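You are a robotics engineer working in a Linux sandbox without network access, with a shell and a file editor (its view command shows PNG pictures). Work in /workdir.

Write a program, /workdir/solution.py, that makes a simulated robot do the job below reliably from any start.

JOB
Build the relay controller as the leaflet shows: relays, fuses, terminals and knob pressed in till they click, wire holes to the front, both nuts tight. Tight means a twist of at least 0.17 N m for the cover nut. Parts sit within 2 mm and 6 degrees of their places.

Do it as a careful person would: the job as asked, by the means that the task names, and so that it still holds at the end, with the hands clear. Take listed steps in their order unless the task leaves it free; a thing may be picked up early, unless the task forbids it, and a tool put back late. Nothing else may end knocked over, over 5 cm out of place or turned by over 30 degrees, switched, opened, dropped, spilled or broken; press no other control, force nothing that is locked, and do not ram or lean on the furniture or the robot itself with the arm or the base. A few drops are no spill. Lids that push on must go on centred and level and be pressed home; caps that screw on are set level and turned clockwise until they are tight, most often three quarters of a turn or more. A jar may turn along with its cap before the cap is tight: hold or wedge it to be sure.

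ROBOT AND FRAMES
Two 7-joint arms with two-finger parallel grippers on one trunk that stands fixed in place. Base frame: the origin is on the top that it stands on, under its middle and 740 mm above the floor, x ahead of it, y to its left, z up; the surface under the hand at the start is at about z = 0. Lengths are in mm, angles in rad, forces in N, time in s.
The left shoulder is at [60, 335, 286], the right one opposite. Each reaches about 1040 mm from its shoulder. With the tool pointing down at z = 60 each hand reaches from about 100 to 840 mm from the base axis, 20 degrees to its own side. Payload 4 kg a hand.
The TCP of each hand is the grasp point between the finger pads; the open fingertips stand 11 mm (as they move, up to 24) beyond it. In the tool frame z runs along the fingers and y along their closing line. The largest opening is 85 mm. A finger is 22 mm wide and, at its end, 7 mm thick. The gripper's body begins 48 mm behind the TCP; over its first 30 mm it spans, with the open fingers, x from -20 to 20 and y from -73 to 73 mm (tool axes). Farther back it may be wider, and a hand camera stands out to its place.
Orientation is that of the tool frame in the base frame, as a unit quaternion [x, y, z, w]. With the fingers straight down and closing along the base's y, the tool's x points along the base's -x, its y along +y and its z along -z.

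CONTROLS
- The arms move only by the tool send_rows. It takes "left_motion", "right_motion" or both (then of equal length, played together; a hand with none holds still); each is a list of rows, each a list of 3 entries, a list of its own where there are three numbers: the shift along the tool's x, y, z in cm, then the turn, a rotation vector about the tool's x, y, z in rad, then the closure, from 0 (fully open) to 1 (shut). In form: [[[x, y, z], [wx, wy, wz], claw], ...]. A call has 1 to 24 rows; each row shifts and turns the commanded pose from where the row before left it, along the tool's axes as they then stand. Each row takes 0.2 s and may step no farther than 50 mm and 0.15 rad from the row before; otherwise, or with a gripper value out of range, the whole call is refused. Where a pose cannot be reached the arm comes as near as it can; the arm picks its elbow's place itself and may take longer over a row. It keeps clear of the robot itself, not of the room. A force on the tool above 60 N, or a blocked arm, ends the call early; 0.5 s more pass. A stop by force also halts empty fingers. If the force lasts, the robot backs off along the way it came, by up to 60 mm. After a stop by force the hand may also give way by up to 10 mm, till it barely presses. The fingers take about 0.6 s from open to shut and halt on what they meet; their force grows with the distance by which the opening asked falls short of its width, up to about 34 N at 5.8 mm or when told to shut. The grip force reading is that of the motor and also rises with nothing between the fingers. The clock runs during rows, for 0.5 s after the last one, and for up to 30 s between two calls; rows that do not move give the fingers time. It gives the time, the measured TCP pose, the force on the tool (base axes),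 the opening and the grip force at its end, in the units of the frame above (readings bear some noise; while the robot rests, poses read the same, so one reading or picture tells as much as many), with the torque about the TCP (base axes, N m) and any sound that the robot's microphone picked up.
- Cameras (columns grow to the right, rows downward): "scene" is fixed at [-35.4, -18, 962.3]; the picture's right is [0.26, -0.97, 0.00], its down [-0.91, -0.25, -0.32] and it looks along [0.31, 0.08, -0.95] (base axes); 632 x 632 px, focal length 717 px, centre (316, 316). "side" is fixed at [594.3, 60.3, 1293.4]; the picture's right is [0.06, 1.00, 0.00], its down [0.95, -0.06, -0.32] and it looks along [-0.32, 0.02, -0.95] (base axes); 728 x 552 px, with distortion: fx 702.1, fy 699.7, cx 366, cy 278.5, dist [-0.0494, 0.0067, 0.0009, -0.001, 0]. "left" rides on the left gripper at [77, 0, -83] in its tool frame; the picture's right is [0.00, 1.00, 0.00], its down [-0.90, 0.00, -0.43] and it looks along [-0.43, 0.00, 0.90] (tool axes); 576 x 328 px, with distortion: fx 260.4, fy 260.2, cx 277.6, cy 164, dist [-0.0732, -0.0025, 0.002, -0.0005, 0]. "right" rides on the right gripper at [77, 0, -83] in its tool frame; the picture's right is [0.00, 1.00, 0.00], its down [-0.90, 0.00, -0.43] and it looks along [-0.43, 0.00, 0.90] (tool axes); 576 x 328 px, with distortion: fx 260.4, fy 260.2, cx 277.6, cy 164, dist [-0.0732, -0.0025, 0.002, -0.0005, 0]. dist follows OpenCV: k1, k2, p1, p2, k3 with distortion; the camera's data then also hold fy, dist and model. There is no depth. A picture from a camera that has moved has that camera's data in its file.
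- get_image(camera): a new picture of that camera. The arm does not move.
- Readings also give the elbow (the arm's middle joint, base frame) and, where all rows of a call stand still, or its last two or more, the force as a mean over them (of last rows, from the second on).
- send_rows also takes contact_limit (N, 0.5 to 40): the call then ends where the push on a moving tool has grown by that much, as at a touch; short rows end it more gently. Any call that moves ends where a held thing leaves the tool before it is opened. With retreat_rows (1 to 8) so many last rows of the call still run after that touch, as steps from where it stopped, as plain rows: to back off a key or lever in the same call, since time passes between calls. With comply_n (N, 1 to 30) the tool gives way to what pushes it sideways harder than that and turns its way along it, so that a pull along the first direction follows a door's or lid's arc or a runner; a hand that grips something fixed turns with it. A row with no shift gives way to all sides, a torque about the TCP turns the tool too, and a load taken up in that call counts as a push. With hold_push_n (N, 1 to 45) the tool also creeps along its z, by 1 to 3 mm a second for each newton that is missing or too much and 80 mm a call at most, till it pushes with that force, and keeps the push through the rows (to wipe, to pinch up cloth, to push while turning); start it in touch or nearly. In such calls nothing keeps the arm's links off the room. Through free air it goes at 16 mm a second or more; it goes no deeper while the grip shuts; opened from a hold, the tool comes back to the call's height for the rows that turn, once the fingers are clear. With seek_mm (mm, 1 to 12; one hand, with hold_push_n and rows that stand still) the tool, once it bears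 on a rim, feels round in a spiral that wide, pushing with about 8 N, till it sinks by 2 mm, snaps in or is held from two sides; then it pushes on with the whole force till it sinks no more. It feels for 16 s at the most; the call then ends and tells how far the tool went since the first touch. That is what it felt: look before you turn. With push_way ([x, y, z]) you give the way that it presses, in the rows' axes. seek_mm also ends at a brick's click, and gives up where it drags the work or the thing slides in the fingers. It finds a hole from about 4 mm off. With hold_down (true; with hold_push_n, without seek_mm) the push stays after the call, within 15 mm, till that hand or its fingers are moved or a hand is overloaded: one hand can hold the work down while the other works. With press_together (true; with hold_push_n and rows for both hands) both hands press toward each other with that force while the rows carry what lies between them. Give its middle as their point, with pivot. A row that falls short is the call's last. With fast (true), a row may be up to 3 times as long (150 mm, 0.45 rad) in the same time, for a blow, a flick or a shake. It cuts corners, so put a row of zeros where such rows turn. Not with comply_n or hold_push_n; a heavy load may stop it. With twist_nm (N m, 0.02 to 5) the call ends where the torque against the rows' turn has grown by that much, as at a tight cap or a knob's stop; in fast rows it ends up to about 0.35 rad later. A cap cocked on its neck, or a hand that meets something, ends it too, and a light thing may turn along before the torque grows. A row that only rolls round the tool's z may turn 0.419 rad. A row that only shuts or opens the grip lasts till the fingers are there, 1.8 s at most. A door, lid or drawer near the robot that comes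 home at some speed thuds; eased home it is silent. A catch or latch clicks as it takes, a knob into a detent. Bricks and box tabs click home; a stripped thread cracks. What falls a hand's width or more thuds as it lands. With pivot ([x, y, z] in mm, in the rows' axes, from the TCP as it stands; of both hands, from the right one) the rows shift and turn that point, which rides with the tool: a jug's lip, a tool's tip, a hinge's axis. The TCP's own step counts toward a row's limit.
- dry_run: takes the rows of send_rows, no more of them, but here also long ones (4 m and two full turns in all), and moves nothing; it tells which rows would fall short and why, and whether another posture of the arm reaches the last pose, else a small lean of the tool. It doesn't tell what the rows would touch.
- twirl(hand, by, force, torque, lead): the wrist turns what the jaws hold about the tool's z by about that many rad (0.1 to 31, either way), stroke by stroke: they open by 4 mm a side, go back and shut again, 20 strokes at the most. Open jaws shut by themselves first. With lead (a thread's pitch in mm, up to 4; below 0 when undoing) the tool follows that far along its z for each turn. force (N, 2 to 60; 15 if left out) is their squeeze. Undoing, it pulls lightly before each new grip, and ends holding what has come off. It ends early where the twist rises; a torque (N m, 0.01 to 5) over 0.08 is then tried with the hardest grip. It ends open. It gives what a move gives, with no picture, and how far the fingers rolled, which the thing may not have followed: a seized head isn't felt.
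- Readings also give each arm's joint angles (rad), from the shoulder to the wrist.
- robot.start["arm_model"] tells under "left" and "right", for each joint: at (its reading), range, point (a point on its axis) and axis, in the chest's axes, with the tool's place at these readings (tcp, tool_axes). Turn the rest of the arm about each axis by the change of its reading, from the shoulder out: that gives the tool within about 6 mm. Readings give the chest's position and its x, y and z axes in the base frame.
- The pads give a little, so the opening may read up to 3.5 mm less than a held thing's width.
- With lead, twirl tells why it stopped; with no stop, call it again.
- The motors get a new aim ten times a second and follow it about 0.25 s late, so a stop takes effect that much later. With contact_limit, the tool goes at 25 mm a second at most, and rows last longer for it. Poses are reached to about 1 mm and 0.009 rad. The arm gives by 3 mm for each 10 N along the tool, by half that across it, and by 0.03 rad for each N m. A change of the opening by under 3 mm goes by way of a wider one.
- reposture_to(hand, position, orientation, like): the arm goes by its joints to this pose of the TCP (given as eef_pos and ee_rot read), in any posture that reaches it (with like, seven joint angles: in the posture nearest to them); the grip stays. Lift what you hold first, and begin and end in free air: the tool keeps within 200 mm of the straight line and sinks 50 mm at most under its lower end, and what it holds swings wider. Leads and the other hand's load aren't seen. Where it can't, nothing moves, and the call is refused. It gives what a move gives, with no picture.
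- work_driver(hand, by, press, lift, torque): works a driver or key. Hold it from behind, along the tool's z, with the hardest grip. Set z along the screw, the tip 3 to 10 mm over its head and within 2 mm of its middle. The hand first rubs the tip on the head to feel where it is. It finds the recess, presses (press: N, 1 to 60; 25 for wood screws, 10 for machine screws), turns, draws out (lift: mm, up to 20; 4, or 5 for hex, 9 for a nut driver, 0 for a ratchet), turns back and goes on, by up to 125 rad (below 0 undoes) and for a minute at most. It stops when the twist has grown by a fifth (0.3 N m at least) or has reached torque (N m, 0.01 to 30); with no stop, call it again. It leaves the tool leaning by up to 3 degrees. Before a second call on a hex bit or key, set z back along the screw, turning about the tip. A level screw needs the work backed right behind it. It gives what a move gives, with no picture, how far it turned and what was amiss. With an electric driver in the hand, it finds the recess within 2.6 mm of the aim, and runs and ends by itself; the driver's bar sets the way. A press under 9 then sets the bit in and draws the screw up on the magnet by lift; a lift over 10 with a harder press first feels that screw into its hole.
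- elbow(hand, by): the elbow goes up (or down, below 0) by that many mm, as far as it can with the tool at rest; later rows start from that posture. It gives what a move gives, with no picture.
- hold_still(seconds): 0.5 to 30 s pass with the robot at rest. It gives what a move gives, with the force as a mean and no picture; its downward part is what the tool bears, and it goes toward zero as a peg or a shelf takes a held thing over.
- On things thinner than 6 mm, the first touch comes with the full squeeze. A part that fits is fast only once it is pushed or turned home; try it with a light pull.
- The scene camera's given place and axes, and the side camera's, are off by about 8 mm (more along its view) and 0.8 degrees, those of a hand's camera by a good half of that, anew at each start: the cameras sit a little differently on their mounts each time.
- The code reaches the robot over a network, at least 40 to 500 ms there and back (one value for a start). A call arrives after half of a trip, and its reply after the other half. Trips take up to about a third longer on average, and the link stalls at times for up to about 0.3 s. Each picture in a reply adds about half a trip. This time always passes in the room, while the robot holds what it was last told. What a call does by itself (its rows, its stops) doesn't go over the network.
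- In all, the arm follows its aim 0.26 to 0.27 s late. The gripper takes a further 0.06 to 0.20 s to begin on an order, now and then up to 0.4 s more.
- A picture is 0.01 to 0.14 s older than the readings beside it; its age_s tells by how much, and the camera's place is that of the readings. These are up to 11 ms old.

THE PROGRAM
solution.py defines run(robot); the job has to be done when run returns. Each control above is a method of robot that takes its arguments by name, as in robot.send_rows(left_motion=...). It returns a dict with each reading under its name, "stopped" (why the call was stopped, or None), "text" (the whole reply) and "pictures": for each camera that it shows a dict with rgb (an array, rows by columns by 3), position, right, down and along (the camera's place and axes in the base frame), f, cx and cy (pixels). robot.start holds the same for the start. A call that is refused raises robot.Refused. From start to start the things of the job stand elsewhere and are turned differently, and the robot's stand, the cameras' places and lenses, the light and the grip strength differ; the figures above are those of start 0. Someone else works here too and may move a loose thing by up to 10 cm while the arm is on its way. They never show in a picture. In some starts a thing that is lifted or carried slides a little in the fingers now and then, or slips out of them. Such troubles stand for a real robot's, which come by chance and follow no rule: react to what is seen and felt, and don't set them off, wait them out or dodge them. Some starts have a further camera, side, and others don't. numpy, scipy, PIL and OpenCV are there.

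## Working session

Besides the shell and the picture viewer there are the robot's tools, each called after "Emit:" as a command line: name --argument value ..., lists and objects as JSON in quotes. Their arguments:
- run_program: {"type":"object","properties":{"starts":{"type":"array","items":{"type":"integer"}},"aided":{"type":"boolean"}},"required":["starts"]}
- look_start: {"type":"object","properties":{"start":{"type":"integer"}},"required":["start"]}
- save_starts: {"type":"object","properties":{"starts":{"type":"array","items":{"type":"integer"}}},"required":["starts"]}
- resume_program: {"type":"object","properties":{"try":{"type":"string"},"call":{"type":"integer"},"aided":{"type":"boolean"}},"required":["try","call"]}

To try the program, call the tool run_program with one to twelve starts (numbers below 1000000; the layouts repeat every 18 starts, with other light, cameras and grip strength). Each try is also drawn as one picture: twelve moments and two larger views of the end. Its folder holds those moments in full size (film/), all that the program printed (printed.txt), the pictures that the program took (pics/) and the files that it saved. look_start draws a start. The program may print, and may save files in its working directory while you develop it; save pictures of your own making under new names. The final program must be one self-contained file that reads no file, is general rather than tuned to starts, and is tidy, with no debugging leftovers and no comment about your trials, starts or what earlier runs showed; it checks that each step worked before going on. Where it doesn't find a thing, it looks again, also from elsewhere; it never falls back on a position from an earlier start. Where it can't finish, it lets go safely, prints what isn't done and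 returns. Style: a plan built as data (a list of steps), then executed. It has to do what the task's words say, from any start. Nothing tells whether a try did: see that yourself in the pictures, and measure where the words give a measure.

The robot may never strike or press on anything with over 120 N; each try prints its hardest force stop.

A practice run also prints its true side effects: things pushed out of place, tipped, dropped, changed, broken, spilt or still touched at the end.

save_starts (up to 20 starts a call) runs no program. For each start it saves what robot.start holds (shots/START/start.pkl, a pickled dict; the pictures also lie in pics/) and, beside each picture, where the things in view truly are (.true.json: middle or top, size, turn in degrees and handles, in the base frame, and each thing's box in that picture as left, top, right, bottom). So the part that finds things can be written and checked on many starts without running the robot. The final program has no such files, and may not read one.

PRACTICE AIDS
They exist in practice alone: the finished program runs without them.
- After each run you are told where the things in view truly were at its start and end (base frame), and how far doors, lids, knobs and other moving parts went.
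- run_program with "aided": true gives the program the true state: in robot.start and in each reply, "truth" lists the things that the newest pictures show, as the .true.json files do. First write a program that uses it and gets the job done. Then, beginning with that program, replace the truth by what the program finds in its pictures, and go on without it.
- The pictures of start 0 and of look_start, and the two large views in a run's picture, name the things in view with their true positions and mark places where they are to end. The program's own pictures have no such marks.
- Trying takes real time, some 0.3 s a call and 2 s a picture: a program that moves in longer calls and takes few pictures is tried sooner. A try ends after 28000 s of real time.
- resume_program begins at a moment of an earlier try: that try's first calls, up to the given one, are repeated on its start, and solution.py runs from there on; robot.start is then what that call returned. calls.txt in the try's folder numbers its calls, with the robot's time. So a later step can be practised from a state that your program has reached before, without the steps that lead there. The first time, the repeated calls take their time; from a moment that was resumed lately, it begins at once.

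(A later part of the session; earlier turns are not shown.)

```bash
cd /workdir && cat src/d_scene.py
```

```text
# ---------------------------------------------------------------- what lies where

MAT_TOP, PAD_TOP, PLATE_TOP = 8.0, 14.0, 15.8
MAT_SIZE, PAD_SIZE = (249, 679), (179, 189)
MAP_CORNER, MAP_SIZE = np.array([-100, -620]), np.array([850, 1280])  # 1 mm cells
SMALL = [kind for kind in SIZES if kind not in ("board", "cover")]
LEAST_SCORE = 0.4
ROBOT = [corners((-100, -50, 0), (50, 50, 75)), corners((-100, -28, 0), (62, 28, 130)), corners((-60, -20, 0), (5, 20, 900)),
         corners((0, 275, 0), (120, 385, 700)), corners((0, -385, 0), (120, -275, 700))]


class Thing:
    """A loose part as last seen."""

    def __init__(self, kind, pose, score=1.0, askew=False):
        self.kind, self.pose, self.score = kind, pose, score
        self.askew = askew  # it may lean on something, and its pose is known only roughly
        self.shape = SHAPES[kind]

    @property
    def middle(self):
        return apply(self.pose, (0, 0, SIZES[self.kind][2] / 2))

    def solids(self):
        return solids_of(self.shape, self.pose)


def solids_of(shape, T):
    return [apply(T, hull) for hull in shape.hulls()]


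def cells(points):
    """Row and column of the height map under each point."""
    index = np.clip(np.round(np.asarray(points)[..., :2] - MAP_CORNER), 0, MAP_SIZE - 1).astype(int)
    return index[..., 0], index[..., 1]


def raised(heights, points):
    """A copy of a height map that reaches up to these points, which lie about a cell apart."""
    tops = np.zeros_like(heights)
    np.maximum.at(tops, cells(points), points[:, 2])
    return np.maximum(heights, cv2.morphologyEx(tops, cv2.MORPH_CLOSE, np.ones((3, 3))))


def with_slabs(heights, slabs):
    """A copy of a height map with flat-topped solids standing in it."""
    for slab in slabs:
        heights = np.maximum(heights, filled(heights.shape, [np.stack(cells(slab)[::-1], 1)]) * np.float32(slab[:, 2].max()))
    return heights


def widened(heights, margin):
    return cv2.dilate(heights, cv2.getStructuringElement(cv2.MORPH_ELLIPSE if margin < 5 else cv2.MORPH_RECT, (2 * margin + 1,) * 2))


def clearance(heights, T, points):
    """How high the lowest of the points of a thing at T is above a height map."""
    points = apply(T, points)
    return (points[:, 2] - heights[cells(points)]).min()


def centred(kind, middle, R):
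    return frame(middle, R) @ frame((0, 0, -SIZES[kind][2] / 2))


def resting_poses(kind, spot, toppled):
    """The ways in which a small part may stand on the floor at that spot, or else lie there."""
    dx, dy, dz = SIZES[kind]
    on_front, on_back, upset, on_left, on_right = (turn(rad(v)) for v in (-90 * Y, 90 * Y, 180 * Y, -90 * X, 90 * X))
    sweep = 1 if kind in ROUND else 360 if kind in WIRE_HOLES else 180
    if not toppled:
        rests = [(np.eye(3), dz, sweep)]
    elif kind == "spacer":
        rests = [(on_back, dx, 180)]
    else:
        rests = [(upset, dz, sweep), (on_back, dx, 360)] + [(on_left, dy, 360)] * (kind not in ROUND)
        rests += [(on_front, dx, 360), (on_right, dy, 360)] * (kind in WIRE_HOLES)
        rests += [(turn(rad(45) * Y), 19.4, 360)] * (kind == "nut")  # on the rims of its head and its collar
    return [centred(kind, spot + height / 2 * Z, turn(yaw * Z) @ R)
            for R, height, sweep in rests for yaw in rad(np.arange(0, sweep, 15))]


@lru_cache(None)
def attitudes(kind):
    """Orientations about 20 degrees apart that show a small part in all the ways it can look."""
    k = np.arange(100) + 0.5
    z, around = 1 - k / 50, k * np.pi * (3 - 5 ** 0.5)
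    axes = np.c_[np.sqrt(1 - z * z) * np.cos(around), np.sqrt(1 - z * z) * np.sin(around), z]
    spins = rad(np.arange(0, 1 if kind in ROUND else 180, 22.5))
    return [swing(Z, axis) @ turn(spin * Z) for axis in axes[:50 if kind == "spacer" else 100] for spin in spins]


def score_of(views, shape, colour, T):
    """How well the pictures bear out a pose. A nut mirrors what is around it, which hides some of its edges."""
    score = 0.6 * match(views, shape, colour, [T], 0.1)[0][0] + 0.4 * support(views, shape, T)
    return score * (1.3 - 0.15 * abs(T[2, 2]) if shape is SHAPES["nut"] else 1)


def best_pose(views, kind, poses, radius, slack=LYING, keep=4, shape=None):
    """The best of some guesses once slid and fitted to the pictures, as a Thing; None if none is good."""
    shape, colour, things = shape or SHAPES[kind], COLOUR_OF[kind], []
    for _, T in match(views, shape, colour, poses, radius)[:keep] if poses else ():
        T = match(views, shape, colour, [T], 4)[0][1]
        T = fit(views, shape, T, slack, (3, 2, 2) if kind in SMALL else (5, 4, 3, 3, 2, 2))
        things.append(Thing(kind, T, score_of(views, shape, colour, T) - 0.04 * round(1 - T[2, 2])))
    return best_of(things)


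def best_of(things):
    return max((thing for thing in things if thing and thing.score > LEAST_SCORE), key=lambda t: t.score, default=None)


def patches(view, mask, z, least, most, length=np.inf):
    """The patches of a mask, laid on the plane at height z, whose area (mm2) and length are in range."""
    found = []
    for pixels in blobs(mask & view.clear, 5):
        points = view.at_height(pixels, z)
        a, b = view.at_height(pixels.mean(0) + np.eye(2), z) - view.at_height(pixels.mean(0), z)
        if least < len(pixels) * norm(np.cross(a, b)) < most and np.ptp(points, axis=0).max() < length:
            found.append((pixels.mean(0), points))
    return found


def closed(mask, size):
    return cv2.morphologyEx(mask.astype(np.uint8), cv2.MORPH_CLOSE, np.ones((size, size), np.uint8)) > 0


def main_axis(points):
    return np.linalg.svd(points - points.mean(0), full_matrices=False)[2][0]


def see_plate(view, build):
    """The plate with what is built on it, found by its orange stripe."""
    found = []
    for z in (PLATE_TOP - 8, PLATE_TOP, PLATE_TOP + 8):
        for _, points in patches(view, view.colour("stripe") > 0.4, z, 50, 500, 75):
            axis = main_axis(points)
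            if np.ptp(points @ axis) > 35 and np.ptp(points @ np.cross(axis, Z)) < 14:
                poses = [level(points.mean(0), yaw) @ frame((56, 0, 0))
                         for yaw in np.arctan2(axis[1], axis[0]) + rad(np.array([-92, -90, -88, 88, 90, 92]))]
                poses = [T for T in poses if view.shows(apply(T, build.edges[:, :3] * (1, 1, 0))).mean() > 0.55]
                found.append(best_pose([view], "plate", poses, 9, STANDING, 1, build))
    return best_of(found)


def see_cover(view):
    """The cover, found by its dark label in a pale field."""
    value = cv2.GaussianBlur(view.rgb[..., 1].astype(np.float32), (0, 0), 1)
    dark = value < 0.72 * cv2.dilate(value, np.ones((25, 25)))
    poses = []
    for _, points in patches(view, closed(dark, 3) & (view.colour("blue") < 0.5), 66, 900, 2600, 85):
        axis = main_axis(points)
        if np.ptp(points @ axis) > 50 and np.ptp(points @ np.cross(axis, Z)) < 42:
            for yaw in np.arctan2(axis[1], axis[0]) + rad(np.array([-94, -90, -86, 86, 90, 94])):
                poses.append(level(points.mean(0), yaw) @ frame((0, -16, -58)))
    return best_pose([view], "cover", poses, 13, STANDING, 2)


def see_board(view):
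    """The board, found by its two green sockets; it may lie tilted."""
    sockets = [points.mean(0) for _, points in patches(view, closed(view.colour("green") > 0.4, 5), 24, 150, 1100, 50)]
    tilts = [turn(rad(size) * np.array([np.cos(a), np.sin(a), 0]))
             for size, n in ((0, 1), (7, 6), (14, 12)) for a in np.arange(n) * 2 * np.pi / n]
    return best_of(best_pose([view], "board", [
        level((a + b) / 2, np.arctan2(*(a - b)[1::-1]) + spin) @ frame(R=R) @ frame((35, 0, -6))
        for R in tilts for spin in rad(np.array([-96, -90, -84, 84, 90, 96]))], 12, FREE, 6)
        for i, a in enumerate(sockets) for b in sockets[:i] if 36 < norm(a - b) < 64)


class Scene:
    """The table as far as it is known: the ground, the loose parts and the controller so far."""

    def __init__(self):
        self.ground, self.mapped = with_slabs(np.zeros(MAP_SIZE, np.float32), ROBOT), False
        self.things = []
        self.plate = None
        self.fitted = ()

    def all_of(self, kind):
        return [thing for thing in self.things if thing.kind == kind]

    @property
    def build(self):
        return assembly(self.fitted)

    def heights(self, things=None):
        placed = [(thing.shape, thing.pose) for thing in (self.things if things is None else things)]
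        if self.plate is not None:
            placed += [(SHAPES[kind], self.plate @ frame(place)) for kind, place in (("plate", (0, 0, 0)),) + self.fitted]
        return raised(self.ground, np.vstack([np.zeros((0, 3))] + [apply(T, shape_skin(shape, 0.9)) for shape, T in placed]))

    def free_spots(self, thing, about_y):
        """Spots of level ground with room all round to set a thing down, the handiest first."""
        heights = self.heights([other for other in self.things if other is not thing])
        room = sum(cv2.distanceTransform((heights == z).astype(np.uint8), cv2.DIST_L2, 3) for z in (0, MAT_TOP))
        tall = cv2.distanceTransform((heights < 35).astype(np.uint8), cv2.DIST_L2, 3)
        x, y = np.indices(MAP_SIZE) + MAP_CORNER[:, None, None]
        merit = np.minimum(room, 50) + 0.4 * np.minimum(tall, 130) - 0.08 * np.hypot(2 * (x - 300), y - about_y)
        merit[(room < 32) | (x < 150) | (x > 480) | (abs(y) > 470)] = -np.inf
        for _ in range(3):
            at = np.unravel_index(merit.argmax(), merit.shape)
            if merit[at] > -np.inf:
                yield np.array([x[at], y[at], heights[at]], float)
            merit[np.hypot(x - x[at], y - y[at]) < 150] = -np.inf

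    def large_things(self):
        return [thing for thing in self.things if thing.kind not in SMALL]

    def large_solids(self):
        return solids_of(self.build, self.plate) + [solid for thing in self.large_things() for solid in thing.solids()]

    def map_ground(self, views):
        """Enters the mat, the foam and the standing leaflet into the height map."""
        grid = np.stack(np.meshgrid(np.arange(70, 700, 1.0), np.arange(-560, 620, 1.0), indexing="ij"), -1)
        views = [view.without(self.large_solids(), 3) for view in views]

        def regions(colour, z, close, trim):
            votes, seen = np.zeros((2, *grid.shape[:2]))
            for view in views:
                pixels = np.array([view.project(np.c_[row, np.full(len(row), z)]) for row in grid], np.float32)
                weight = view.pick(view.clear, pixels) / (1e4 + ((grid - view.eye[:2]) ** 2).sum(2)) ** 2
                votes += weight * cv2.remap(view.colour(colour), pixels, None, cv2.INTER_LINEAR)
                seen += weight
            mask = closed(votes > 0.5 * seen, close).astype(np.uint8)
            mask = cv2.morphologyEx(mask, cv2.MORPH_OPEN, np.ones((trim, trim), np.uint8))
            return sorted((grid[p[:, 1], p[:, 0]].astype(np.float32) for p in blobs(mask, 120)), key=len)[::-1]

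        def slab(points, top, size=None):
            middle, sides, angle = box = cv2.minAreaRect(points)
            if size is None or norm(np.sort(sides) - size) > 40:
                return np.c_[cv2.boxPoints(box), np.full(4, top)]
            shape = Shape(8).box(0, 0, *size, -1, 0, foot=False)
            poses = [fit(views, shape, level((*middle, top), rad(angle + spin)), LYING, (6, 5, 4, 3, 2)) for spin in (0, 90)]
            T = max(poses, key=lambda T: support(views, shape, T))
            log("slab", sides, ps(T), support(views, shape, T))  # DBG
            return solids_of(shape, T)[0].round()

        slabs = [slab(points, MAT_TOP, MAT_SIZE) for points in regions("grey", MAT_TOP, 3, 9)[:1]]
        slabs += [slab(points, *((PLATE_TOP,) if i else (PAD_TOP, PAD_SIZE)))
                  for i, points in enumerate(regions("pink", PAD_TOP, 3, 3))]
        self.ground = with_slabs(np.zeros_like(self.ground), ROBOT + slabs)
        for points in regions("pale", 0, 9, 19)[:1]:
            if len(points) > 5000:
                self.add_leaflet(cv2.convexHull(points)[:, 0])

    def add_leaflet(self, outline):
        """The leaflet rises from its foot, the long side of its outline that faces the robot.
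        It is entered steeper than it stands, to keep the wrist away."""
        sides = np.roll(outline, -1, 0) - outline
        along = unit(sides[np.argmax(-sides[:, 1] - abs(sides[:, 0]))])
        back = np.array([-along[1], along[0]])
        foot = (outline @ back).min()
        ends = outline[outline @ back < foot + 15] @ along
        x, y = np.indices(MAP_SIZE, np.float32) + MAP_CORNER[:, None, None]
        behind, beside = x * back[0] + y * back[1] - foot, x * along[0] + y * along[1]
        within = (beside > ends.min() - 12) & (beside < ends.max() + 12)
        self.ground = np.maximum(self.ground, within * np.clip(2.4 * behind + 4, 0, 290)).astype(np.float32)

    def suspects(self, views, kind, floor, near, radius, spots=()):
        """Spots at which a small part may be, each with the pictures of one camera that show it best."""
        solids = self.large_solids()[1:]
        spots = ([] if near is None else [np.r_[near[:2], floor[cells(near)]]]) + list(spots)
        spots += [landing(view, pixel, floor, kind) for view in views for pixel in clues(view.without(solids, 1), kind)]
        spots = [spot for spot in spots if spot is not None and (near is None or norm((spot - near)[:2]) < radius)]
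        while spots:
            spot = np.mean([other for other in spots if norm(other - spots[0]) < 11], 0)
            spots = [other for other in spots[1:] if norm(other - spot) > 9]
            witnesses = [view for view in views if view.shows(spot + corners((-7, -7, 8), (7, 7, 16))).mean() > 0.6]
            witnesses.sort(key=lambda view: norm(view.eye - spot) ** 2 / (view.eye - spot)[2])
            if witnesses:
                yield spot, [view for view in witnesses if view.lens is witnesses[0].lens][:3]

    def sight(self, views, missing, near=None, radius=np.inf, sure=0.62):
        """Small parts of the missing kinds that rest on level ground and are not yet known, best first.
        Where standing parts score as sure, no lying ones are tried."""
        floor = self.heights(self.large_things())
        views = [view.without([], 0, floor) for view in views]
        known, found, kept = [thing for thing in self.things if thing.kind in SMALL], [], []
        suspects = [(kind, *suspect) for kind in SMALL if kind in missing for suspect in self.suspects(views, kind, floor, near, radius)]
        for toppled in (False, True):
            for kind, spot, witnesses in suspects:
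                certain = [thing for thing in found if thing.score > sure]
                enough = toppled and sum(thing.kind == kind for thing in certain) >= missing.count(kind)
                if not enough and not any(norm((thing.middle - spot)[:2]) < 11 for thing in known + certain):
                    levels = np.unique(np.round(floor[cells(spot + 7 * np.array([0 * X, X, -X, Y, -Y]))]))
                    poses = [T for z in levels[levels < spot[2] + 9][-2:] for T in resting_poses(kind, np.r_[spot[:2], z], toppled)]
                    thing = best_pose(witnesses, kind, poses, 8, keep=8 if toppled else 3)
                    found += [thing] if thing and plausible(witnesses, floor, thing) else []
        for thing in sorted(found, key=lambda thing: -thing.score):
            if not any(overlap(thing, other) for other in known + kept):
                kept.append(thing)
        return kept

    def likely_perches(self, views, kind, floor):
        """Spots on top of the large things at which the pictures show most of a part's colour."""
        x, y = np.indices(MAP_SIZE)[:, ::12, ::12] + MAP_CORNER[:, None, None]
        spots = np.dstack([x, y, cv2.medianBlur(floor, 5)[::12, ::12]])[with_slabs(0 * floor, self.large_solids())[::12, ::12] > 0]
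        if kind in ("nut", "spacer"):
            return spots
        shown = np.array([view.shows(spots + 8 * Z) for view in views])
        colours = np.array([view.pick(view.colour(COLOUR_OF[kind]), view.project(spots + 8 * Z)) for view in views])
        return spots[np.argsort(-(shown * colours).sum(0) / (shown.sum(0) + 1))[:16]]

    def search(self, views, kind, near=None, radius=np.inf):
        """A further small part in any pose, as one that has fallen onto or against something; None if none is seen."""
        floor, shape, colour = self.heights(), SHAPES[kind], COLOUR_OF[kind]
        views = [view.without([], 0, floor) for view in views]
        known = [(self.build, self.plate)] + [(thing.shape, thing.pose) for thing in self.things]
        unexplained = {view: view.without_edges(known) for view in views}
        guesses, found = [], []
        for spot, witnesses in self.suspects(views, kind, floor, near, radius, self.likely_perches(views, kind, floor)):
            witnesses = [unexplained[view] for view in witnesses]
            poses = [centred(kind, spot + (3 + min(SIZES[kind]) / 2) * Z, R) for R in attitudes(kind)]
            poses = [shifted(T, np.clip(-clearance(floor, T, shape_skin(shape, 3)), -3, 9) * Z) for T in poses]
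            guesses += [(score, T, view, witnesses) for view in witnesses[:2] for score, T in match([view], shape, colour, poses, 8)[:4]]
        for _, T, view, witnesses in sorted(guesses, key=lambda guess: -guess[0])[:40]:
            ray = unit(T[:3, 3] - view.eye)
            T = match(witnesses, shape, colour, [T], 14, np.array([ray, unit(np.cross(ray, X))]))[0][1]
            T = fit(witnesses, shape, T, FREE, (4, 3, 3, 2, 2))
            thing = Thing(kind, T, score_of(witnesses, shape, colour, T) - 0.08, askew=True)
            found += [thing] if plausible(witnesses, floor, thing) else []
        log("search", kind, len(guesses), *["%.2f %s" % (t.score, ps(t.pose)) for t in sorted(found, key=lambda t: -t.score)[:1]])  # DBG
        return best_of(found)

    def sight_in_place(self, views, kind, place):
        """A small part that stands in its place or on its way into it; None if the pictures show none."""
        views = [view.without_edges([(self.build, self.plate)]) for view in views]
        poses = [self.plate @ frame(place + up * Z) for up in np.arange(0, 15, 2.5)]
        thing = best_pose(views, kind, poses, 1.5, STANDING * (1, 1, 0.1 * (kind not in ROUND), 0.03, 0.03, 0.1), 3)
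        log("in place", kind, len(views), thing and ("%.2f" % thing.score, (inv(self.plate) @ thing.pose)[:3, 3] - place))  # DBG
        return thing if thing and norm((inv(self.plate) @ thing.pose)[:2, 3] - place[:2]) < 3 else None

    def sight_large(self, views, kind, guesses=()):
        """The board or the cover as these pictures show it; None if they do not."""
        slack = FREE if kind == "board" else STANDING
        thing = best_pose(views, kind, list(guesses), 12, slack, 1)
        if not thing or thing.score < 0.55:
            first = best_of(map(see_board if kind == "board" else see_cover, views))
            seeing = first and [view for view in views if view.shows(first.solids()[0]).mean() > 0.4]
            thing = best_of([thing, best_pose(seeing, kind, [first.pose], 4, slack) or first if seeing else first])
        return thing if thing and thing.score > 0.46 else None


def clues(view, kind):
    """Pixels at which a small part of this kind may be."""
    dx, dy, dz = SIZES[kind]
    if kind == "nut":
        value = view.rgb.max(2)
        stands_out = abs(value.astype(int) - cv2.medianBlur(value, 61)) > 20
        masks = [stands_out & (view.colour("pale") > 0.3), view.colour("pale") > 0.5]
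    else:
        masks = [view.colour(colour) > 0.5 for colour in (("red", "black") if kind == "knob" else (COLOUR_OF[kind],))]
    return [pixel for mask in masks
            for pixel, _ in patches(view, closed(mask, 3), 20, 0.3 * dx * dy, 2.8 * dy * dz, 1.7 * norm(SIZES[kind]))]


def landing(view, pixel, floor, kind):
    """The spot of floor under a part that is seen at this pixel."""
    heights = np.arange(75.0, -1, -1)
    line = view.at_height(np.tile(pixel, (len(heights), 1)), heights[:, None] + 0.55 * SIZES[kind][2])
    under = floor[cells(line)]
    i = np.argmax(under >= heights)
    if i > 0 and under[i] < 17 and 70 < line[i, 0] < 700 and abs(line[i, 1]) < 600:
        return np.r_[line[i, :2], under[i]]
    return None


def plausible(views, floor, thing):
    """Whether a thing is neither sunk into the floor nor afloat above it, and shows edges all round."""
    points = apply(thing.pose, shape_skin(thing.shape, 3))
    above = points[:, 2] - floor[cells(points)]
    return (above < -4).mean() < 0.12 and above.min() < 5 and weakest_support(views, thing.shape, thing.pose) > 0.28


def overlap(a, b):
    return norm((a.middle - b.middle)[:2]) < (min(SIZES[a.kind]) + min(SIZES[b.kind])) / 2
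```

```bash
cd /workdir && cat src/e_hand.py src/f_grips.py src/g_plan.py src/i_run.py
```

```text
# ---------------------------------------------------------------- arms

SHOULDER = np.array([60.0, 330.0, 286.0])
UPPER_ARM, FOREARM, WRIST_TO_TCP = 420.8, 314.3, 309.5
JOINT_LOW = np.array([-3.05, -2.19, -3.05, 0.25, -3.05, -2.04, -3.05])
JOINT_HIGH = np.array([3.05, 2.19, 3.05, 2.53, 3.05, 2.04, 3.05])
MIRROR = np.diag([1.0, -1.0, 1.0, 1.0])
STILL = [0.0, 0.0, 0.0]
OPEN = 85.0
CRUISE = 100.0  # nothing loose stands higher than this


def posture(side, T, swivel=0.25):
    """Joint angles that reach T with the elbow up and a little outward; None if out of reach."""
    if side == "right":
        T = MIRROR @ T @ MIRROR
    reach = T[:3, 3] - WRIST_TO_TCP * T[:3, 2] - SHOULDER
    d = norm(reach)
    if not 120 < d < UPPER_ARM + FOREARM - 1:
        return None
    along = (UPPER_ARM ** 2 - FOREARM ** 2 + d * d) / (2 * d)
    u = reach / d
    out = turn(-swivel * u) @ unit(Z - u[2] * u)
    upper = (along * u + np.sqrt(UPPER_ARM ** 2 - along ** 2) * out) / UPPER_ARM
    fore = (reach - UPPER_ARM * upper) / FOREARM
    hinge = unit(np.cross(upper, fore))
    A = np.column_stack([np.cross(hinge, upper), hinge, upper])
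    B = np.column_stack([np.cross(hinge, fore), hinge, fore]).T @ T[:3, :3]
    s = 1 if A[2, 0] < 0 else -1
    return np.array([-np.arctan2(s * A[1, 2], s * A[0, 2]), s * np.arccos(A[2, 2]),
                     np.arctan2(s * A[2, 1], -s * A[2, 0]), np.arccos(upper @ fore),
                     np.arctan2(B[1, 2], B[0, 2]), np.arccos(np.clip(B[2, 2], -1, 1)),
                     np.arctan2(-B[2, 1], B[2, 0])])


def joint_room(angles):
    """How far (rad) the arm is from a joint limit or a stretched wrist; below 0 if it cannot get there."""
    if angles is None:
        return -1.0
    room = np.minimum(angles - JOINT_LOW, JOINT_HIGH - angles)[3:]
    return min(room[0], room[1] - 1.0, room[2], room[3] - 0.15, angles[5] - 0.3)


class Hand:
    """One arm with its gripper and camera. Its load is a Thing whose pose is in the tool frame."""

    def __init__(self, robot, side, scene):
        self.robot, self.side, self.scene = robot, side, scene
        self.outward = 1 if side == "left" else -1
        self.at_ease = frame((330, 600 * self.outward, 300), downward(np.pi / 2 * self.outward))
        self.lens, self.offsets = Lens(), []
        self.strains, self.shunned = {}, []
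        self.sounds = ""
        self.reading = robot.start
        self.aim = self.pose
        self.claw = 0.0
        self.load, self.held_width, self.origin = None, 0.0, None
        self.other = None
        self.parked = False

    def read(self, name):
        return np.array(self.reading[f"{self.side}_{name}"], float)

    @property
    def pose(self):
        return frame(self.read("eef_pos"), Rotation.from_quat(self.read("ee_rot")).as_matrix())

    @property
    def width(self):
        return float(self.read("grip_width"))

    def look(self):
        view = View(self.robot.get_image(camera=self.side)["pictures"][self.side], self.lens, self.width)
        self.offsets.append(self.pose[:3, 3] - view.tool[:3, 3])
        self.lens.offset = np.median(self.offsets, 0)
        keep(self, view)  # DBG
        return view

    def command(self, control, **arguments):
        try:
            self.reading = getattr(self.robot, control)(**arguments)
        except self.robot.Refused as refusal:
            raise Blocked(f"the {self.side} arm refuses: {refusal}") from None
        self.sounds += " ".join(line for line in self.reading["text"].splitlines() if line.startswith("heard"))
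        sent(self, control, arguments)  # DBG

    def send(self, rows, **options):
        self.command("send_rows", **{f"{self.side}_motion": rows}, **options)

    def follow(self, poses, **options):
        """Sends the tool through these poses; False if it was stopped or fell short."""
        rows = []
        for T in poses:
            step = inv(self.aim) @ T
            rows.append([(step[:3, 3] / 10).tolist(), turn_vector(step).tolist(), self.claw])
            self.aim = T
        for i in range(0, len(rows), 24):
            self.send(rows[i:i + 24], **options)
            if self.reading["stopped"] or "out of reach" in self.reading["text"]:
                self.aim = self.pose
                return False
        return True

    def move(self, T, pace=30.0, **options):
        return self.follow(between(self.aim, T, pace), **options)

    def shift(self, by, pace=30.0, **options):
        return self.move(shifted(self.aim, by), pace, **options)

    def settle(self, T, within, points=((0, 0, 0),)):
        """Corrects the aim until these points of the tool frame are measured to be where T puts them."""
        for _ in range(4):
            misses = apply(T, points) - apply(self.pose, points)
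            if norm(misses * (1, 1, 0.3), axis=1).max() < within:
                break
            spin = turn_vector(T @ inv(self.pose)) * (len(points) > 1)
            about = frame(apply(self.aim, points).mean(0))
            if not self.move(about @ frame(0.7 * misses.mean(0), turn(0.7 * spin)) @ inv(about) @ self.aim):
                break

    def lower_to(self, z, force, pace=4.0):
        """Goes straight down to a height; False if it touched something first."""
        return self.shift((z - self.pose[2, 3]) * Z, pace, contact_limit=force)

    def open_to(self, width):
        self.claw = float(np.clip(1 - width / OPEN, 0, 1))
        self.send([[STILL, STILL, self.claw]])

    def strain(self, T):
        """What it costs this arm to work at T; infinite where it cannot."""
        key = np.round(T * (20, 20, 20, 0.1)).astype(int).tobytes()
        if key not in self.strains:
            room = min(joint_room(posture(self.side, shifted(T, up * Z))) for up in (0, max(40, 190 - T[2, 3])))
            across, wrist = max(0.0, -self.outward * T[1, 3]), T[:3, 3] - WRIST_TO_TCP * T[:3, 2]
            apart = min(norm(point[:2] - SHOULDER[:2] * (1, -self.outward)) for point in (wrist, T[:3, 3] - 50 * X))
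            cost = 3 * max(0.0, 0.35 - room) + across / 250 + max(0.0, 200 - apart) / 40 + max(0.0, 130 - wrist[0]) / 60
            cost += sum(1.5 for S in self.shunned if norm((S - T)[:2, 3]) < 30 and gap(S, T)[1] < 0.3)
            self.strains[key] = cost if room > 0.04 and apart > 135 and wrist[0] > 75 else np.inf
        return self.strains[key]

    def shun(self, T):
        """Notes that working at T has failed."""
        self.shunned.append(T)
        self.strains.clear()

    def body(self):
        """Surface points of the gripper and its load, in the tool frame."""
        load = [apply(self.load.pose, shape_skin(self.load.shape, 5))] if self.load else []
        return np.vstack([*gripper_skin(round(self.width)), *gripper_skin(round(OPEN * (1 - self.claw)))[:1], *load])

    def route(self, T):
        """Poses that lead up, across and down to T within the arm's range; None if none are found."""
        heights, body, start = widened(self.scene.heights(), 8), self.body(), self.aim
        spin = yaw_of(T[:3, :3] @ start[:3, :3].T)
        far = norm((T - start)[:2, 3]) > 90
        best, best_cost = None, np.inf
        for detour in (None, (330, 100 * self.outward), (380, 0), (420, 250 * self.outward)):
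            for extra in (0, -np.sign(spin) * 2 * np.pi):
                line = [start] + between(start, T, 40, extra)
                if detour:
                    middle = line[len(line) // 2]
                    middle = frame((*detour, middle[2, 3]), middle[:3, :3])
                    line = [start] + between(start, middle, 40) + between(middle, T, 40)
                height = max(P[2, 3] + max(18 - clearance(heights, P, body), far * (CRUISE - apply(P, body)[:, 2].min()))
                             for P in line)
                line = [shifted(P, max(0, height - P[2, 3]) * Z) for P in line]
                angles = [posture(self.side, P) for P in line]
                least = min(map(joint_room, angles[1:]))
                if least < min(0.0, joint_room(angles[0])) or any(q is None for q in angles):
                    continue
                if abs(np.diff([self.read("joint angles")] + angles, axis=0))[:, 6].max() > 2.5:
                    continue
                cost = len(line) + height / 20 + 100 * max(0, 0.1 - least)
                if cost < best_cost:
                    best, best_cost = between(start, line[0], 25) + line[1:] + between(line[-1], T, 25), cost
            if best and best_cost < 40:
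                break
        return best

    def go(self, T):
        self.other.park()
        self.travel(T)

    def travel(self, T):
        """Takes the tool to T over all that stands in the way."""
        self.parked = False
        self.aim = self.pose
        route = self.route(T)
        arrived = route and self.follow(route)
        self.check_load()
        if arrived:
            return
        try:
            if route and self.reading["stopped"]:
                raise Blocked(f"the {self.side} arm was stopped on its way")
            self.change_posture(T)
        except Blocked:
            self.shun(T)
            raise
        self.check_load()

    def change_posture(self, T):
        """Gets to T by way of a fresh posture, taken up high above the table."""
        self.move(frame((*self.aim[:2, 3], max(self.aim[2, 3], 320)), self.aim[:3, :3]))
        above = frame((*T[:2, 3], max(T[2, 3], 320)), T[:3, :3])
        like = posture(self.side, above, 0.0)
        self.command("reposture_to", hand=self.side, position=above[:3, 3].tolist(),
                     orientation=Rotation.from_matrix(T[:3, :3]).as_quat().tolist(),
                     **({} if like is None else {"like": like.tolist()}))
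        self.aim = self.pose
        if not self.move(T):
            raise Blocked(f"the {self.side} arm does not get there")

    def check_load(self):
        """Notices when the load has left the fingers."""
        if self.load and self.width < self.held_width - 3:
            kind, self.load = self.load.kind, None
            raise Trouble(f"the {kind} has slipped out of the fingers")

    def push(self, force, rows=5, **options):
        """Presses straight down with a force."""
        way = (-Z @ self.aim[:3, :3]).tolist()
        self.send([[STILL, STILL, self.claw]] * rows, hold_push_n=force, push_way=way, **options)
        self.aim = self.pose

    def lift(self):
        """Takes up a load that has just been gripped."""
        self.shift(25 * Z, 8)
        self.check_load()

    def let_go(self, opening):
        self.aim, self.load = self.pose, None
        self.open_to(opening)
        self.shift(45 * Z, 12)

    def park(self):
        if not self.parked:
            self.travel(self.at_ease)
            self.parked = True


# ---------------------------------------------------------------- how to hold a part

Grip = namedtuple("Grip", "pose width cost")  # pose: of the tool, in the part's frame
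Carry = namedtuple("Carry", "cost hand grip taking leaving")  # with the stances at both ends
Stance = namedtuple("Stance", "cost pose opening lift")  # pose: of the part; lift: how far above it the hand must stop

# The blocks by which a part may be held: the block's frame, its size and the closing directions (degrees).
HOLDS = {kind: [(frame((0, 0, size[2] / 2)), size, (0,) if kind in ROUND else (0, 90, 180, 270) if kind in WIRE_HOLES else (0, 90))]
         for kind, size in SIZES.items()}
HOLDS["nut"] = [(frame((0, 0, 8.75)), (24, 24, 10.5), (0,))]
HOLDS["cover"] = [(frame((0, 0, 43)), (45, 60, 30), (90, 270))]
HOLDS["board"] = [(frame((x, y, SOCKET_TOP / 2)), (SIZES[kind][0] + 4.7, SIZES[kind][1] + 4.7, SOCKET_TOP), (0, 90, 180, 270))
                  for kind, places in SOCKETS.items() for x, y in places]
for kind in ROUND:  # one that lies on its side may also be held by its two ends
    HOLDS[kind].append((frame((0, 0, SIZES[kind][2] / 2), turn(np.pi / 2 * Y)), SIZES[kind][::-1], (90, 270)))

ASIDES = (0, -4, 4, -7, 7, -10, 10, -13, 13, -16, 16)  # of the block's middle from that of the pads


@lru_cache(None)
def grips_of(kind):
    """The grips on a part, the surest first; those that its symmetry repeats are left out."""
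    leans = (0, 10, 20, 32, 39, 45, 51, 58) + (75, 90, 110, 135, 160, 180) * (kind in SMALL and kind != "spacer")
    grips = []
    for block, (dx, dy, dz), yaws in HOLDS[kind]:
        for yaw in yaws:
            width, breadth = (dx, dy) if yaw % 180 else (dy, dx)
            on_line = kind in ROUND and not yaw
            face = np.array([(x, 0, z) for x in ([0] if on_line else np.arange(0.5 - breadth / 2, breadth / 2))
                             for z in np.arange(0.25 - dz / 2, dz / 2, 0.5)])
            for lean in rad(np.unique(leans + tuple(-lean for lean in leans))) if block[2, 2] > 0.5 else (0,):
                R = downward(0, lean)
                x, _, z = (face @ R).T
                for aside in ASIDES[:11 if abs(lean) > 0.5 and kind in SMALL else 1 if kind == "nut" else 5]:
                    for depth in np.arange(-8, max(z) + 1, 1.0 if kind in ROUND else 2.0):
                        touch = ((abs(x - aside) <= 11) & (z <= depth)).sum() / 2
                        touch = touch if on_line else np.sqrt(touch)
                        cost = 0.25 * max(0, {"cover": 20, "nut": 10.5}.get(kind, 13) - touch)
                        cost += 0.04 * abs(aside) + 0.02 * max(depth, 0) + 1.5 * min(abs(lean), 1) + 0.025 * norm(block[:2, 3])
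                        tool = level((0, 0, 0), rad(yaw)) @ frame(R=R) @ frame((aside, 0, depth - fingertip(width)))
                        if touch >= 6:
                            grips.append(Grip(block @ tool, width, cost))
    return sorted(grips, key=lambda grip: grip.cost)


def likenesses(kind, T):
    """The poses that look the same as T."""
    spins = np.arange(0, 360, 15 if kind in ROUND else 360 if kind in (*WIRE_HOLES, "board", "cover") else 180)
    poses = [T @ level((0, 0, 0), spin) for spin in rad(spins)]
    flip = frame((0, 0, SIZES[kind][2]), turn(np.pi * X))
    return poses + [pose @ flip for pose in poses if kind == "spacer"]


class Site:
    """A place where a part is taken or left, in any of some poses. Gaps are those between pad and part,
    the better first. With leeway the part may be let go that far above its place. Upright: with a plumb tool."""

    def __init__(self, scene, kind, poses, gaps, without=None, leeway=0.0, upright=False):
        self.poses, self.gaps, self.leeway = np.array(poses), gaps, leeway
        self.steepness = 0.999 if upright else 0.45
        around = scene.heights([thing for thing in scene.things if thing is not without])
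        with_part = around if kind in SMALL else raised(around, apply(poses[0], shape_skin(SHAPES[kind], 0.9)))
        self.tight, self.fair, self.wide = widened(with_part, 1), widened(around, 3), widened(with_part, 7)
        self.known = {}

    def with_poses(self, poses, leeway=0.0):
        """Another site for the same small part."""
        site = copy.copy(self)
        site.poses, site.leeway = np.array(poses), leeway
        return site

    def admits(self, grips):
        """A quick first test of many grips: is the tool steep enough, and all of it above the ground?"""
        tools, widths = np.array([grip.pose for grip in grips]), np.array([grip.width for grip in grips])
        ground = min(self.fair[cells(self.poses[0, :3, 3] + corners((-20, -20, 0), (20, 20, 0)))].min(), self.poses[0, 2, 3])
        admitted = np.zeros(len(grips), bool)
        for up in np.unique(self.poses[:, 2].round(3), axis=0):
            rise = up @ tools
            for width in set(widths):
                lowest = (rise[:, :3] @ np.vstack(gripper_solids(width + 10)).T).min(1) + rise[:, 3]
                admitted |= (widths == width) & (rise[:, 2] < -self.steepness) & (lowest + self.leeway > ground)
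        return admitted

    def holding(self, T):
        """The pose of this site, at T's height, that a part at T is all but in; None if there is none."""
        S = min(self.poses, key=lambda S: norm((S - T)[:2, 3]) / 3 + gap(S, T)[1] / 0.25)
        near = norm((S - T)[:2, 3]) < 3 and gap(S, T)[1] < 0.25 and abs((S - T)[2, 3]) < 16
        return shifted(S, (T - S)[2, 3] * Z) if near else None

    def room(self, T, opening):
        """Clearance below the gripper, with the least margin to the sides and with a fair one."""
        key = np.round(T * (50, 50, 50, 4)).astype(int).tobytes(), opening
            fingers, body = gripper_skin(round(opening))
            rest = clearance(self.wide, T, body) - 5
            self.known[key] = [min(clearance(heights, T, fingers), rest) for heights in (self.tight, self.fair)]

    def stance(self, hand, grip, like, limit=np.inf):
        """The best way for this hand to be here with this grip, turned about like a given tool pose;
        None if none costs less than the limit."""
        tools = self.poses @ grip.pose
        tips = np.array([(x, y * (grip.width / 2 + 8), fingertip(grip.width), 1) for x in (-11, 11) for y in (-1, 1)])
        tips = (tools @ tips.T).transpose(0, 2, 1)
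        free = (tips[..., 2] + self.leeway > self.tight[cells(tips)]).all(1) & (tools[:, 2, 2] < -self.steepness)
        turned = np.arccos(np.clip(((tools[:, :3, :3] * like[:3, :3]).sum((1, 2)) - 1) / 2, -1, 1))
        costs = 0.6 * np.arccos(np.clip(-tools[:, 2, 2], -1, 1)) + 0.15 * turned
        best = None
        for cost, i in sorted((costs[i] + hand.strain(tools[i]), i) for i in np.flatnonzero(free & (costs < limit))):
            for k, side in enumerate(self.gaps):
                if cost + 0.3 * k < limit:
                    least, fair = self.room(tools[i], grip.width + 2 * side)
                    lift = max(0.0, 1.5 - least) if self.leeway else 0.0
                    total = cost + 0.3 * k + 0.3 * np.clip(3.5 - fair - lift, 0, 4) + 0.2 * lift
                    if least + self.leeway > 0.8 and total < limit:
                        best, limit = Stance(total, self.poses[i], grip.width + 2 * side, lift), total
        return best


def source_site(scene, thing):
    return Site(scene, thing.kind, likenesses(thing.kind, thing.pose), (5, 3), thing)


def choose_carry(hands, kind, source, target):
    """The hand and grip that best take a part from source to target; None if there are none."""
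    best, limit, grips = None, np.inf, grips_of(kind)
    grips = list(compress(grips, source.admits(grips) & target.admits(grips)))
    for grip in grips[:150] + grips[150::len(grips) // 150 + 1]:
        if best and grip.cost > min(limit, best.grip.cost + 0.8):
            break
        for hand in hands:
            taking = source.stance(hand, grip, hand.at_ease, limit - grip.cost)
            leaving = taking and target.stance(hand, grip, taking.pose @ grip.pose, limit - grip.cost - taking.cost)
            if leaving:
                best = Carry(grip.cost + taking.cost + leaving.cost, hand, grip, taking, leaving)
                limit = best.cost - 0.02
    return best


def choose_stopover(hands, scene, thing, target):
    """The first of the fewest carries that bring a small part to the target by way of free spots,
    at each of which it is gripped anew; None if there is no such way."""
    kind, source, stops = thing.kind, source_site(scene, thing), []

    def square(poses):
        return [T for T in poses if abs(T[2, :3]).max() > 0.999]

    def best_from(site, goals):
        carries = [(rest, choose_carry(hands, kind, site, goal)) for rest, goal in goals]
        return min((carry._replace(cost=carry.cost + rest) for rest, carry in carries if carry), key=lambda carry: carry.cost, default=None)

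    for spot in scene.free_spots(thing, (thing.middle[1] + target.poses[0, 1, 3]) / 2):
        poses = square(resting_poses(kind, spot, True) + resting_poses(kind, spot, False) * (kind in ROUND))
        stops += [source.with_poses(square(S for T in poses if T[2, :3] @ up > 0.9 for S in likenesses(kind, T)))
                  for up in np.unique(np.round([T[2, :3] for T in poses]), axis=0)]
    goals = [(0.0, target)]
    while goals:
        onward = {stop: carry for stop in stops if (carry := best_from(stop, goals))}
        exact = [(carry.cost, stop.with_poses(likenesses(kind, carry.taking.pose), leeway=4)) for stop, carry in onward.items()]
        goals = [(carry.cost + 2, stop.with_poses(stop.poses, leeway=4)) for stop, carry in onward.items()]
        changed = [(cost, goal) for cost, goal in goals
                   if goal.poses[0, 2, :3] @ thing.pose[2, :3] < 0.9 or gap(goal.poses[0], thing.pose)[0] > 120]
        carry = best_from(source, exact) or best_from(source, changed)
        if carry:
            return carry
        stops = [stop for stop in stops if stop not in onward]
        goals = list({tuple(np.round(goal.poses[0, 2, :3])): (cost, goal) for cost, goal in sorted(goals, key=lambda goal: -goal[0])}.values())
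    return None


# ---------------------------------------------------------------- the plan

# place: where the part's origin ends in the plate's frame; entry: the height at which it first meets its guide.
Step = namedtuple("Step", "action kind place entry")

BOARD_TOP = 13.6
PLUGGED = BOARD_TOP + 5.8

PLAN = [
    *(Step("slip on", "spacer", (x, y, 0.0), PIN_TOP) for x, y in PINS),
    Step("lower over studs", "board", (0, 0, BOARD_TOP), STUD_TOP + 1.6),
    *(Step("click in", kind, (x, y, PLUGGED), BOARD_TOP + SOCKET_TOP + 4) for kind, places in SOCKETS.items() for x, y in places),
    Step("lower over studs", "cover", (0, 0, 0.0), STUD_TOP - 10),
    *(Step("screw on", "nut", (x, y, 58.0), STUD_TOP) for x, y in STUDS),
    Step("click in", "knob", (*SHAFT, 60.0), BOARD_TOP + SHAFT_TOP),
]


def run(robot):
    job = Job(robot)
    left = list(PLAN)
    while left and job.complete(left):
        left.pop(0)
    job.withdraw()
    if left:
        print("Not done:", ", ".join(f"{step.action} {step.kind}" for step in left))
    else:
        print("The relay controller is built.")
```

```bash
cd /workdir && cat src/x_debug.py main_dev.py main_drop.py res.sh ed.py lib.py t.py summ.py
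```

```text
import pickle, time
np.set_printoptions(precision=2, suppress=True, linewidth=200)
LOGF, PICS, NCALL, T0 = [], [], [0], time.time()
def log(*a, **k):
    if not LOGF: LOGF.append(open('log.txt', 'w'))
    print(*a, file=LOGF[0], flush=True, **k)
def ps(T): return '(%.2f %.2f %.2f | yaw %.1f tilt %.1f)' % (*T[:3, 3], np.degrees(yaw_of(T)), np.degrees(tilt_of(T)))
def pt(T): return '(%.1f %.1f %.1f | yaw %.1f tilt %.1f)' % (*T[:3, 3], np.degrees(yaw_of(T[:3, :3] @ downward(0).T)), 180 - np.degrees(tilt_of(T)))
def extra(r):
    return ' / '.join(x for x in r['text'].split('\n') if x and not x.startswith(('t:', 'left_', 'right_', 'chest', 'left joints', 'right joints')))
def sent(h, control, a):
    NCALL[0] += 1
    e = extra(h.reading).replace('; the commanded pose is now the measured one', '').replace("; the commanded pose now lies on the row's line, as far along as the tool got", '').replace('the force on the tool changed by as much as was asked', 'TOUCH')
    o = ' '.join('%s=%s' % kv for kv in a.items() if kv[0] in ('contact_limit', 'hold_push_n', 'seek_mm', 'by', 'twist_nm')).replace('contact_limit', 'cl').replace('hold_push_n', 'push')
    log('   #%d %s t%.0f %s %s' % (NCALL[0], h.side[0], h.reading['t'], 'n%d' % len(a[h.side + '_motion']) if control == 'send_rows' else control, pt(h.pose)), 'F', h.read('contact_force'), *(['M', h.read('moment')] if control == 'twirl' or 'twist_nm' in a else []), 'w%.1f' % h.width, o, e[:400])
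def keep(h, view):
    NCALL[0] += 1
    view.n = len(PICS)
    PICS.append(dict(side=h.side, rgb=cv2.imencode('.png', view.rgb.astype(np.uint8))[1], fitted=h.scene.fitted, tool=view.tool, focal=view.focal, centre=view.centre, warp=view.warp, opening=view.opening,
                     mount=h.lens.mount, offset=h.lens.offset, balance=h.lens.balance, load=h.load and (h.load.kind, h.load.pose), q=h.read('joint angles'),
                     things=[(t.kind, t.pose) for t in h.scene.things], plate=h.scene.plate))
    log('   #%d %s PIC %d' % (NCALL[0], h.side[0], view.n))
def dump(job):
    for p in PICS:
        if p['rgb'].ndim == 3: p['rgb'] = cv2.imencode('.png', p['rgb'])[1]
    pickle.dump(dict(pics=PICS, lenses={h.side: vars(h.lens) for h in job.hands}, ground=job.scene.ground.astype(np.float16)), open('pics.pkl', 'wb'))
import zlib, base64, traceback
def save_state(job, i):
    S = job.scene
    d = dict(i=i, ground=S.ground.astype(np.float16), things=[(t.kind, t.pose, t.score) for t in S.things], plate=S.plate, fitted=S.fitted,
             hands=[dict(lens=vars(h.lens), offsets=h.offsets, claw=h.claw, parked=h.parked, aim=h.aim) for h in job.hands])
    open('state_%02d.b64' % i, 'wb').write(base64.b64encode(zlib.compress(pickle.dumps(d))))
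    log('STATE', i, 'call', NCALL[0], 'real %.0f' % (time.time() - T0))
def load_state(job, text):
    d = pickle.loads(zlib.decompress(base64.b64decode(text))); S = job.scene
    S.ground, S.things, S.plate = d['ground'].astype(np.float32), [Thing(*t) for t in d['things']], d['plate']
    S.mapped = True; S.fitted = tuple((s.kind, s.place) for s in PLAN[:d['i']])
    for h, e in zip(job.hands, d['hands']):
        vars(h.lens).update(e.pop('lens')); vars(h).update(e)
    return d['i']

STATE = None
STOP = 99

def run(robot):
    job = Job(robot)
    try:
        first = load_state(job, STATE) if STATE else 0
        for i, step in list(enumerate(PLAN))[first:STOP]:
            if i: save_state(job, i)
            log('=====', i, step.kind, step.place)
            if not job.complete(PLAN[i:]):
                log('GIVEN UP', i); print('Not done from', i); break
        else: log('ALL DONE')
        job.withdraw()
    except Exception:
        log(traceback.format_exc())
    dump(job)

STATE = None
STOP = 99

DROPS = {434.5: (1, 8, 14), 435.6: (5, 10, 16), 452.1: (2, 9, 15), 361.8: (6, 12, 14), 449.4: (3, 11, 16), 540.2: (7, 8, 13), 410.6: (4, 10, 15), 427.4: (), 501.8: (0, 12, 13), 400.7: (4, 5, 16)}
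NAMES = {'controller board': 'board', 'controller cover': 'cover', 'cover nut': 'nut', 'plug-in relay': 'relay'}
ARMED, TRUE = [], {}
plain_follow = Hand.follow
def follow(self, poses, **options):
    if ARMED and self.load and len(poses) > 10 and not options:
        k = min(ARMED.pop(), len(poses) - 3)
        if not plain_follow(self, poses[:k]): return False
        log('  TEST DROP', self.load.kind, 'at', pt(self.pose))
        self.open_to(self.width + 8); self.open_to(0)
        return plain_follow(self, poses[k:])
    return plain_follow(self, poses, **options)
Hand.follow = follow
class Watch:
    def __init__(s, robot): s.r, s.kind = robot, None
    def __getattr__(s, name): return getattr(s.r, name)
    def get_image(s, **a):
        r = s.r.get_image(**a)
        for t in r.get('truth') or []:
            key = (t['name'], *np.round(np.array(t['centre']) / 3), round(t['tilt'] / 10))
            if NAMES.get(t['name'], t['name']).endswith(s.kind) and key not in TRUE and t['centre'][2] < 100:
                TRUE[key] = 1; log('      truth', t['name'], t['centre'], t['yaw'], t['tilt'])
        return r

def run(robot):
    drops = DROPS.get(round(robot.start['left_eef_pos'][0], 1), ())
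    robot = Watch(robot)
    job = Job(robot)
    try:
        first = load_state(job, STATE) if STATE else 0
        for i, step in list(enumerate(PLAN))[first:STOP]:
            if i: save_state(job, i)
            log('=====', i, step.kind, step.place)
            robot.kind = step.kind; ARMED[:] = [3 + (i + drops[0]) % 6] if i in drops else []
            if not job.complete(PLAN[i:]):
                log('GIVEN UP', i); print('Not done from', i); break
        else: log('ALL DONE')
        job.withdraw()
    except Exception:
        log(traceback.format_exc())
    dump(job)
#!/bin/bash
# res.sh RUN STEP [STOP]  -> builds a resuming solution.py, prints the call number
cd /workdir; d=$(ls -d runs/$1* | head -1)
python3 - <<PY
s=open('/workdir/main_dev.py').read().replace('STATE = None','STATE = %r'%open('$d/state_%02d.b64'%$2).read()).replace('STOP = 99','STOP = ${3:-99}')
open('/tmp/main_r.py','w').write(s)
PY
./build.sh /tmp/main_r.py; grep "^STATE $2 " $d/log.txt
def sub(f,a,b,n=1):
    f='/workdir/src/'+f if '/' not in f else f
    s=open(f).read();assert a in s,(f,a);open(f,'w').write(s.replace(a,b) if n==0 else s.replace(a,b,n))
def cut(f,a,b,new):
    f='/workdir/src/'+f if '/' not in f else f
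    s=open(f).read();i=s.index(a);j=s.index(b,i) if b else len(s);open(f,'w').write(s[:i]+new+s[j:])
import os,glob,pickle,sys
os.environ['OMP_NUM_THREADS']='1';os.environ['OPENBLAS_NUM_THREADS']='1'
for f in sorted(glob.glob('/workdir/src/[a-t]_*.py')): exec(compile(open(f).read(),f,'exec'))
from mont import mont
from truth_tab import truth
cv2.setNumThreads(1)
np.set_printoptions(precision=2,suppress=True,linewidth=200)
def draw(v,items,scale=3,around=None,half=50):
    im=cv2.resize(v.rgb.astype(np.uint8),None,fx=scale,fy=scale,interpolation=cv2.INTER_CUBIC)
    for sh,T in items:
        if isinstance(sh,str): sh=SHAPES[sh]
        for p in v.edges_of(sh,T)[1]: cv2.circle(im,tuple(np.round(((p+.5)*scale-.5)*16).astype(int).tolist()),12,(255,255,0),-1,cv2.LINE_AA,4)
    if around is not None:
        u,w=(v.project(np.array(around,float))*scale).astype(int);h=half*scale
        im=np.pad(im,((h,h),(h,h),(0,0)));u=np.clip(u,0,576*scale);w=np.clip(w,0,328*scale);im=im[w:w+2*h,u:u+2*h]
    return np.ascontiguousarray(im)
def oldviews(run):
    L=pickle.load(open(f'/workdir/runs/{run}/log.pkl','rb'));lens={'left':Lens(),'right':Lens()};V=[]
    for e in L:
        if e[0]=='truth': continue
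        tag,sd,r,last=e
        v=View(r['pictures'][sd],lens[sd],last[sd+'_grip_width']);v.side=sd;v.tag=tag;v.last=last;V.append(v)
    return V,lens
def ps(T): return '(%.2f %.2f %.2f | yaw %.1f tilt %.1f)'%(*T[:3,3],np.degrees(yaw_of(T)),np.degrees(tilt_of(T)))
def load(run):
    d=pickle.load(open(sorted(glob.glob(f'/workdir/runs/{run}*/pics.pkl'))[0],'rb'));lens={}
    for sd,L in d['lenses'].items(): lens[sd]=Lens();vars(lens[sd]).update(L)
    class Lazy(dict):
        def __missing__(s,i):
            p=d['pics'][i];C=p['tool']@MOUNT
            v=View(dict(rgb=cv2.imdecode(p['rgb'],1),position=C[:3,3],right=C[:3,0],down=C[:3,1],along=C[:3,2],f=p['focal'][0],fy=p['focal'][1],cx=p['centre'][0],cy=p['centre'][1],dist=p['warp']),lens[p['side']],p['opening'])
            v.side=p['side'];v.p=p;v.n=i;s[i]=v;return v
    V=Lazy();V.n=len(d['pics']);V.ground=d['ground'].astype(np.float32)
    return V
import zlib,base64,time
def pt(T): return '(%.1f %.1f %.1f | yaw %.1f tilt %.1f)' % (*T[:3, 3], np.degrees(yaw_of(T[:3, :3] @ downward(0).T)), 180 - np.degrees(tilt_of(T)))
class FakeRobot: start=pickle.load(open('/workdir/shots/0/start.pkl','rb'))
def log(*a,**k): print(*a,**k)
def state(run,i=0,step=None):
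    job=Job(FakeRobot);d=pickle.loads(zlib.decompress(base64.b64decode(open(sorted(glob.glob(f'/workdir/runs/{run}*/state_{i:02d}.b64'))[0]).read())));S=job.scene
    S.ground,S.things,S.plate=d['ground'].astype(np.float32),[Thing(*t) for t in d['things']],d['plate']
    S.mapped=True;S.fitted=tuple((s.kind,s.place) for s in PLAN[:i if step is None else step])
    return job
from lib import *
from multiprocessing import Pool
def setup(run,pic):
    V=load(run);job=Job(FakeRobot);S=job.scene;p=V[pic].p
    S.ground=V.ground;S.plate=p['plate'];S.fitted=p['fitted'];S.mapped=True
    S.things=[Thing(k,T) for k,T in p['things']]
    return V,job
def f(a):
    run,pics,kind=a
    V,job=setup(run,pics[0]);t=time.time()
    th=job.scene.all_of(kind)
    if not th: return print(a,'none known')
    th=min(th,key=lambda t:norm((t.middle-V[pics[-1]].tool[:3,3])[:2]))
    try: n=job.lookout.find_again(th,[V[i] for i in pics])
    except Trouble as e: print(a,e)
    print(a,'was',ps(th.pose),'%.0fs'%(time.time()-t),flush=True)
if __name__=='__main__':
    Pool(2).map(f,[('016_start59',p,'blue fuse') for p in ((105,106),(131,132),(157,158),(183,184))]+[('016_start54',(125,126),'nut')],1)
# per-step summary of dev logs:  summ.py RUNPREFIX kind
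import sys,glob,re
pre,kind=sys.argv[1],sys.argv[2]
W=int(sys.argv[3]) if len(sys.argv)>3 else 420
for f in sorted(glob.glob(f'runs/{pre}*/log.txt')):
    for blk in open(f).read().split('=====')[1:]:
        L=blk.split('\n')
        if kind not in L[0]: continue
        o=f.split('start')[1].split('/')[0]+' s'+L[0].split()[0]
        for l in L:
            if l.startswith('carry'): c=l
            if l.startswith('found'): o+=' F'+re.search(r' (\d\.\d\d) ',l).group(1)+'a'*('askew' in l)
            if l.startswith('load'):
                m=re.search(r'tilt ([\d.]+)\) (w\d+)',c)
                o+=' | %s %s L%s %s %s%s a%s'%(c.split()[2][0],'' if 'True' in c else 'via',m and m.group(1)[:-2],m and m.group(2),re.search(r' (\d\.\d\d) ',l).group(1),' SWUNG'*('SWUNG' in l),re.search(r'across (\S+)',l).group(1))
            if l.startswith('controller'): o+=' K'+l.split()[-1]
            if 'short of' in l:
                v=' (%.1f %.1f %.1f)'%tuple(map(float,re.search(r'\[(.*?)\]',l).group(1).split()))
                if not o.endswith(v): o+=v
            if 'push=' in l: o+=' P'+re.search(r'push=(\d+)',l).group(1)+'s'*('seek' in l)
            if 'twirl' in l: o+=' T'
            if 'TEST DROP' in l: o+=' DROP'
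            if 'top felt' in l: o+=' top%.1f'%float(l.split()[-1])
            if 'heard' in l: o+=' '+re.search(r'heard: ([^/]*)',l).group(1).strip().upper()
            if l.startswith('confirm'): o+=' C'+re.search(r' (\d\.\d\d)',l).group(1)
            if l.startswith('TROUBLE'): o+=' !!'+l[8:].split(' the ',1)[-1][len(kind):][:28]
        print(o[:W])
```

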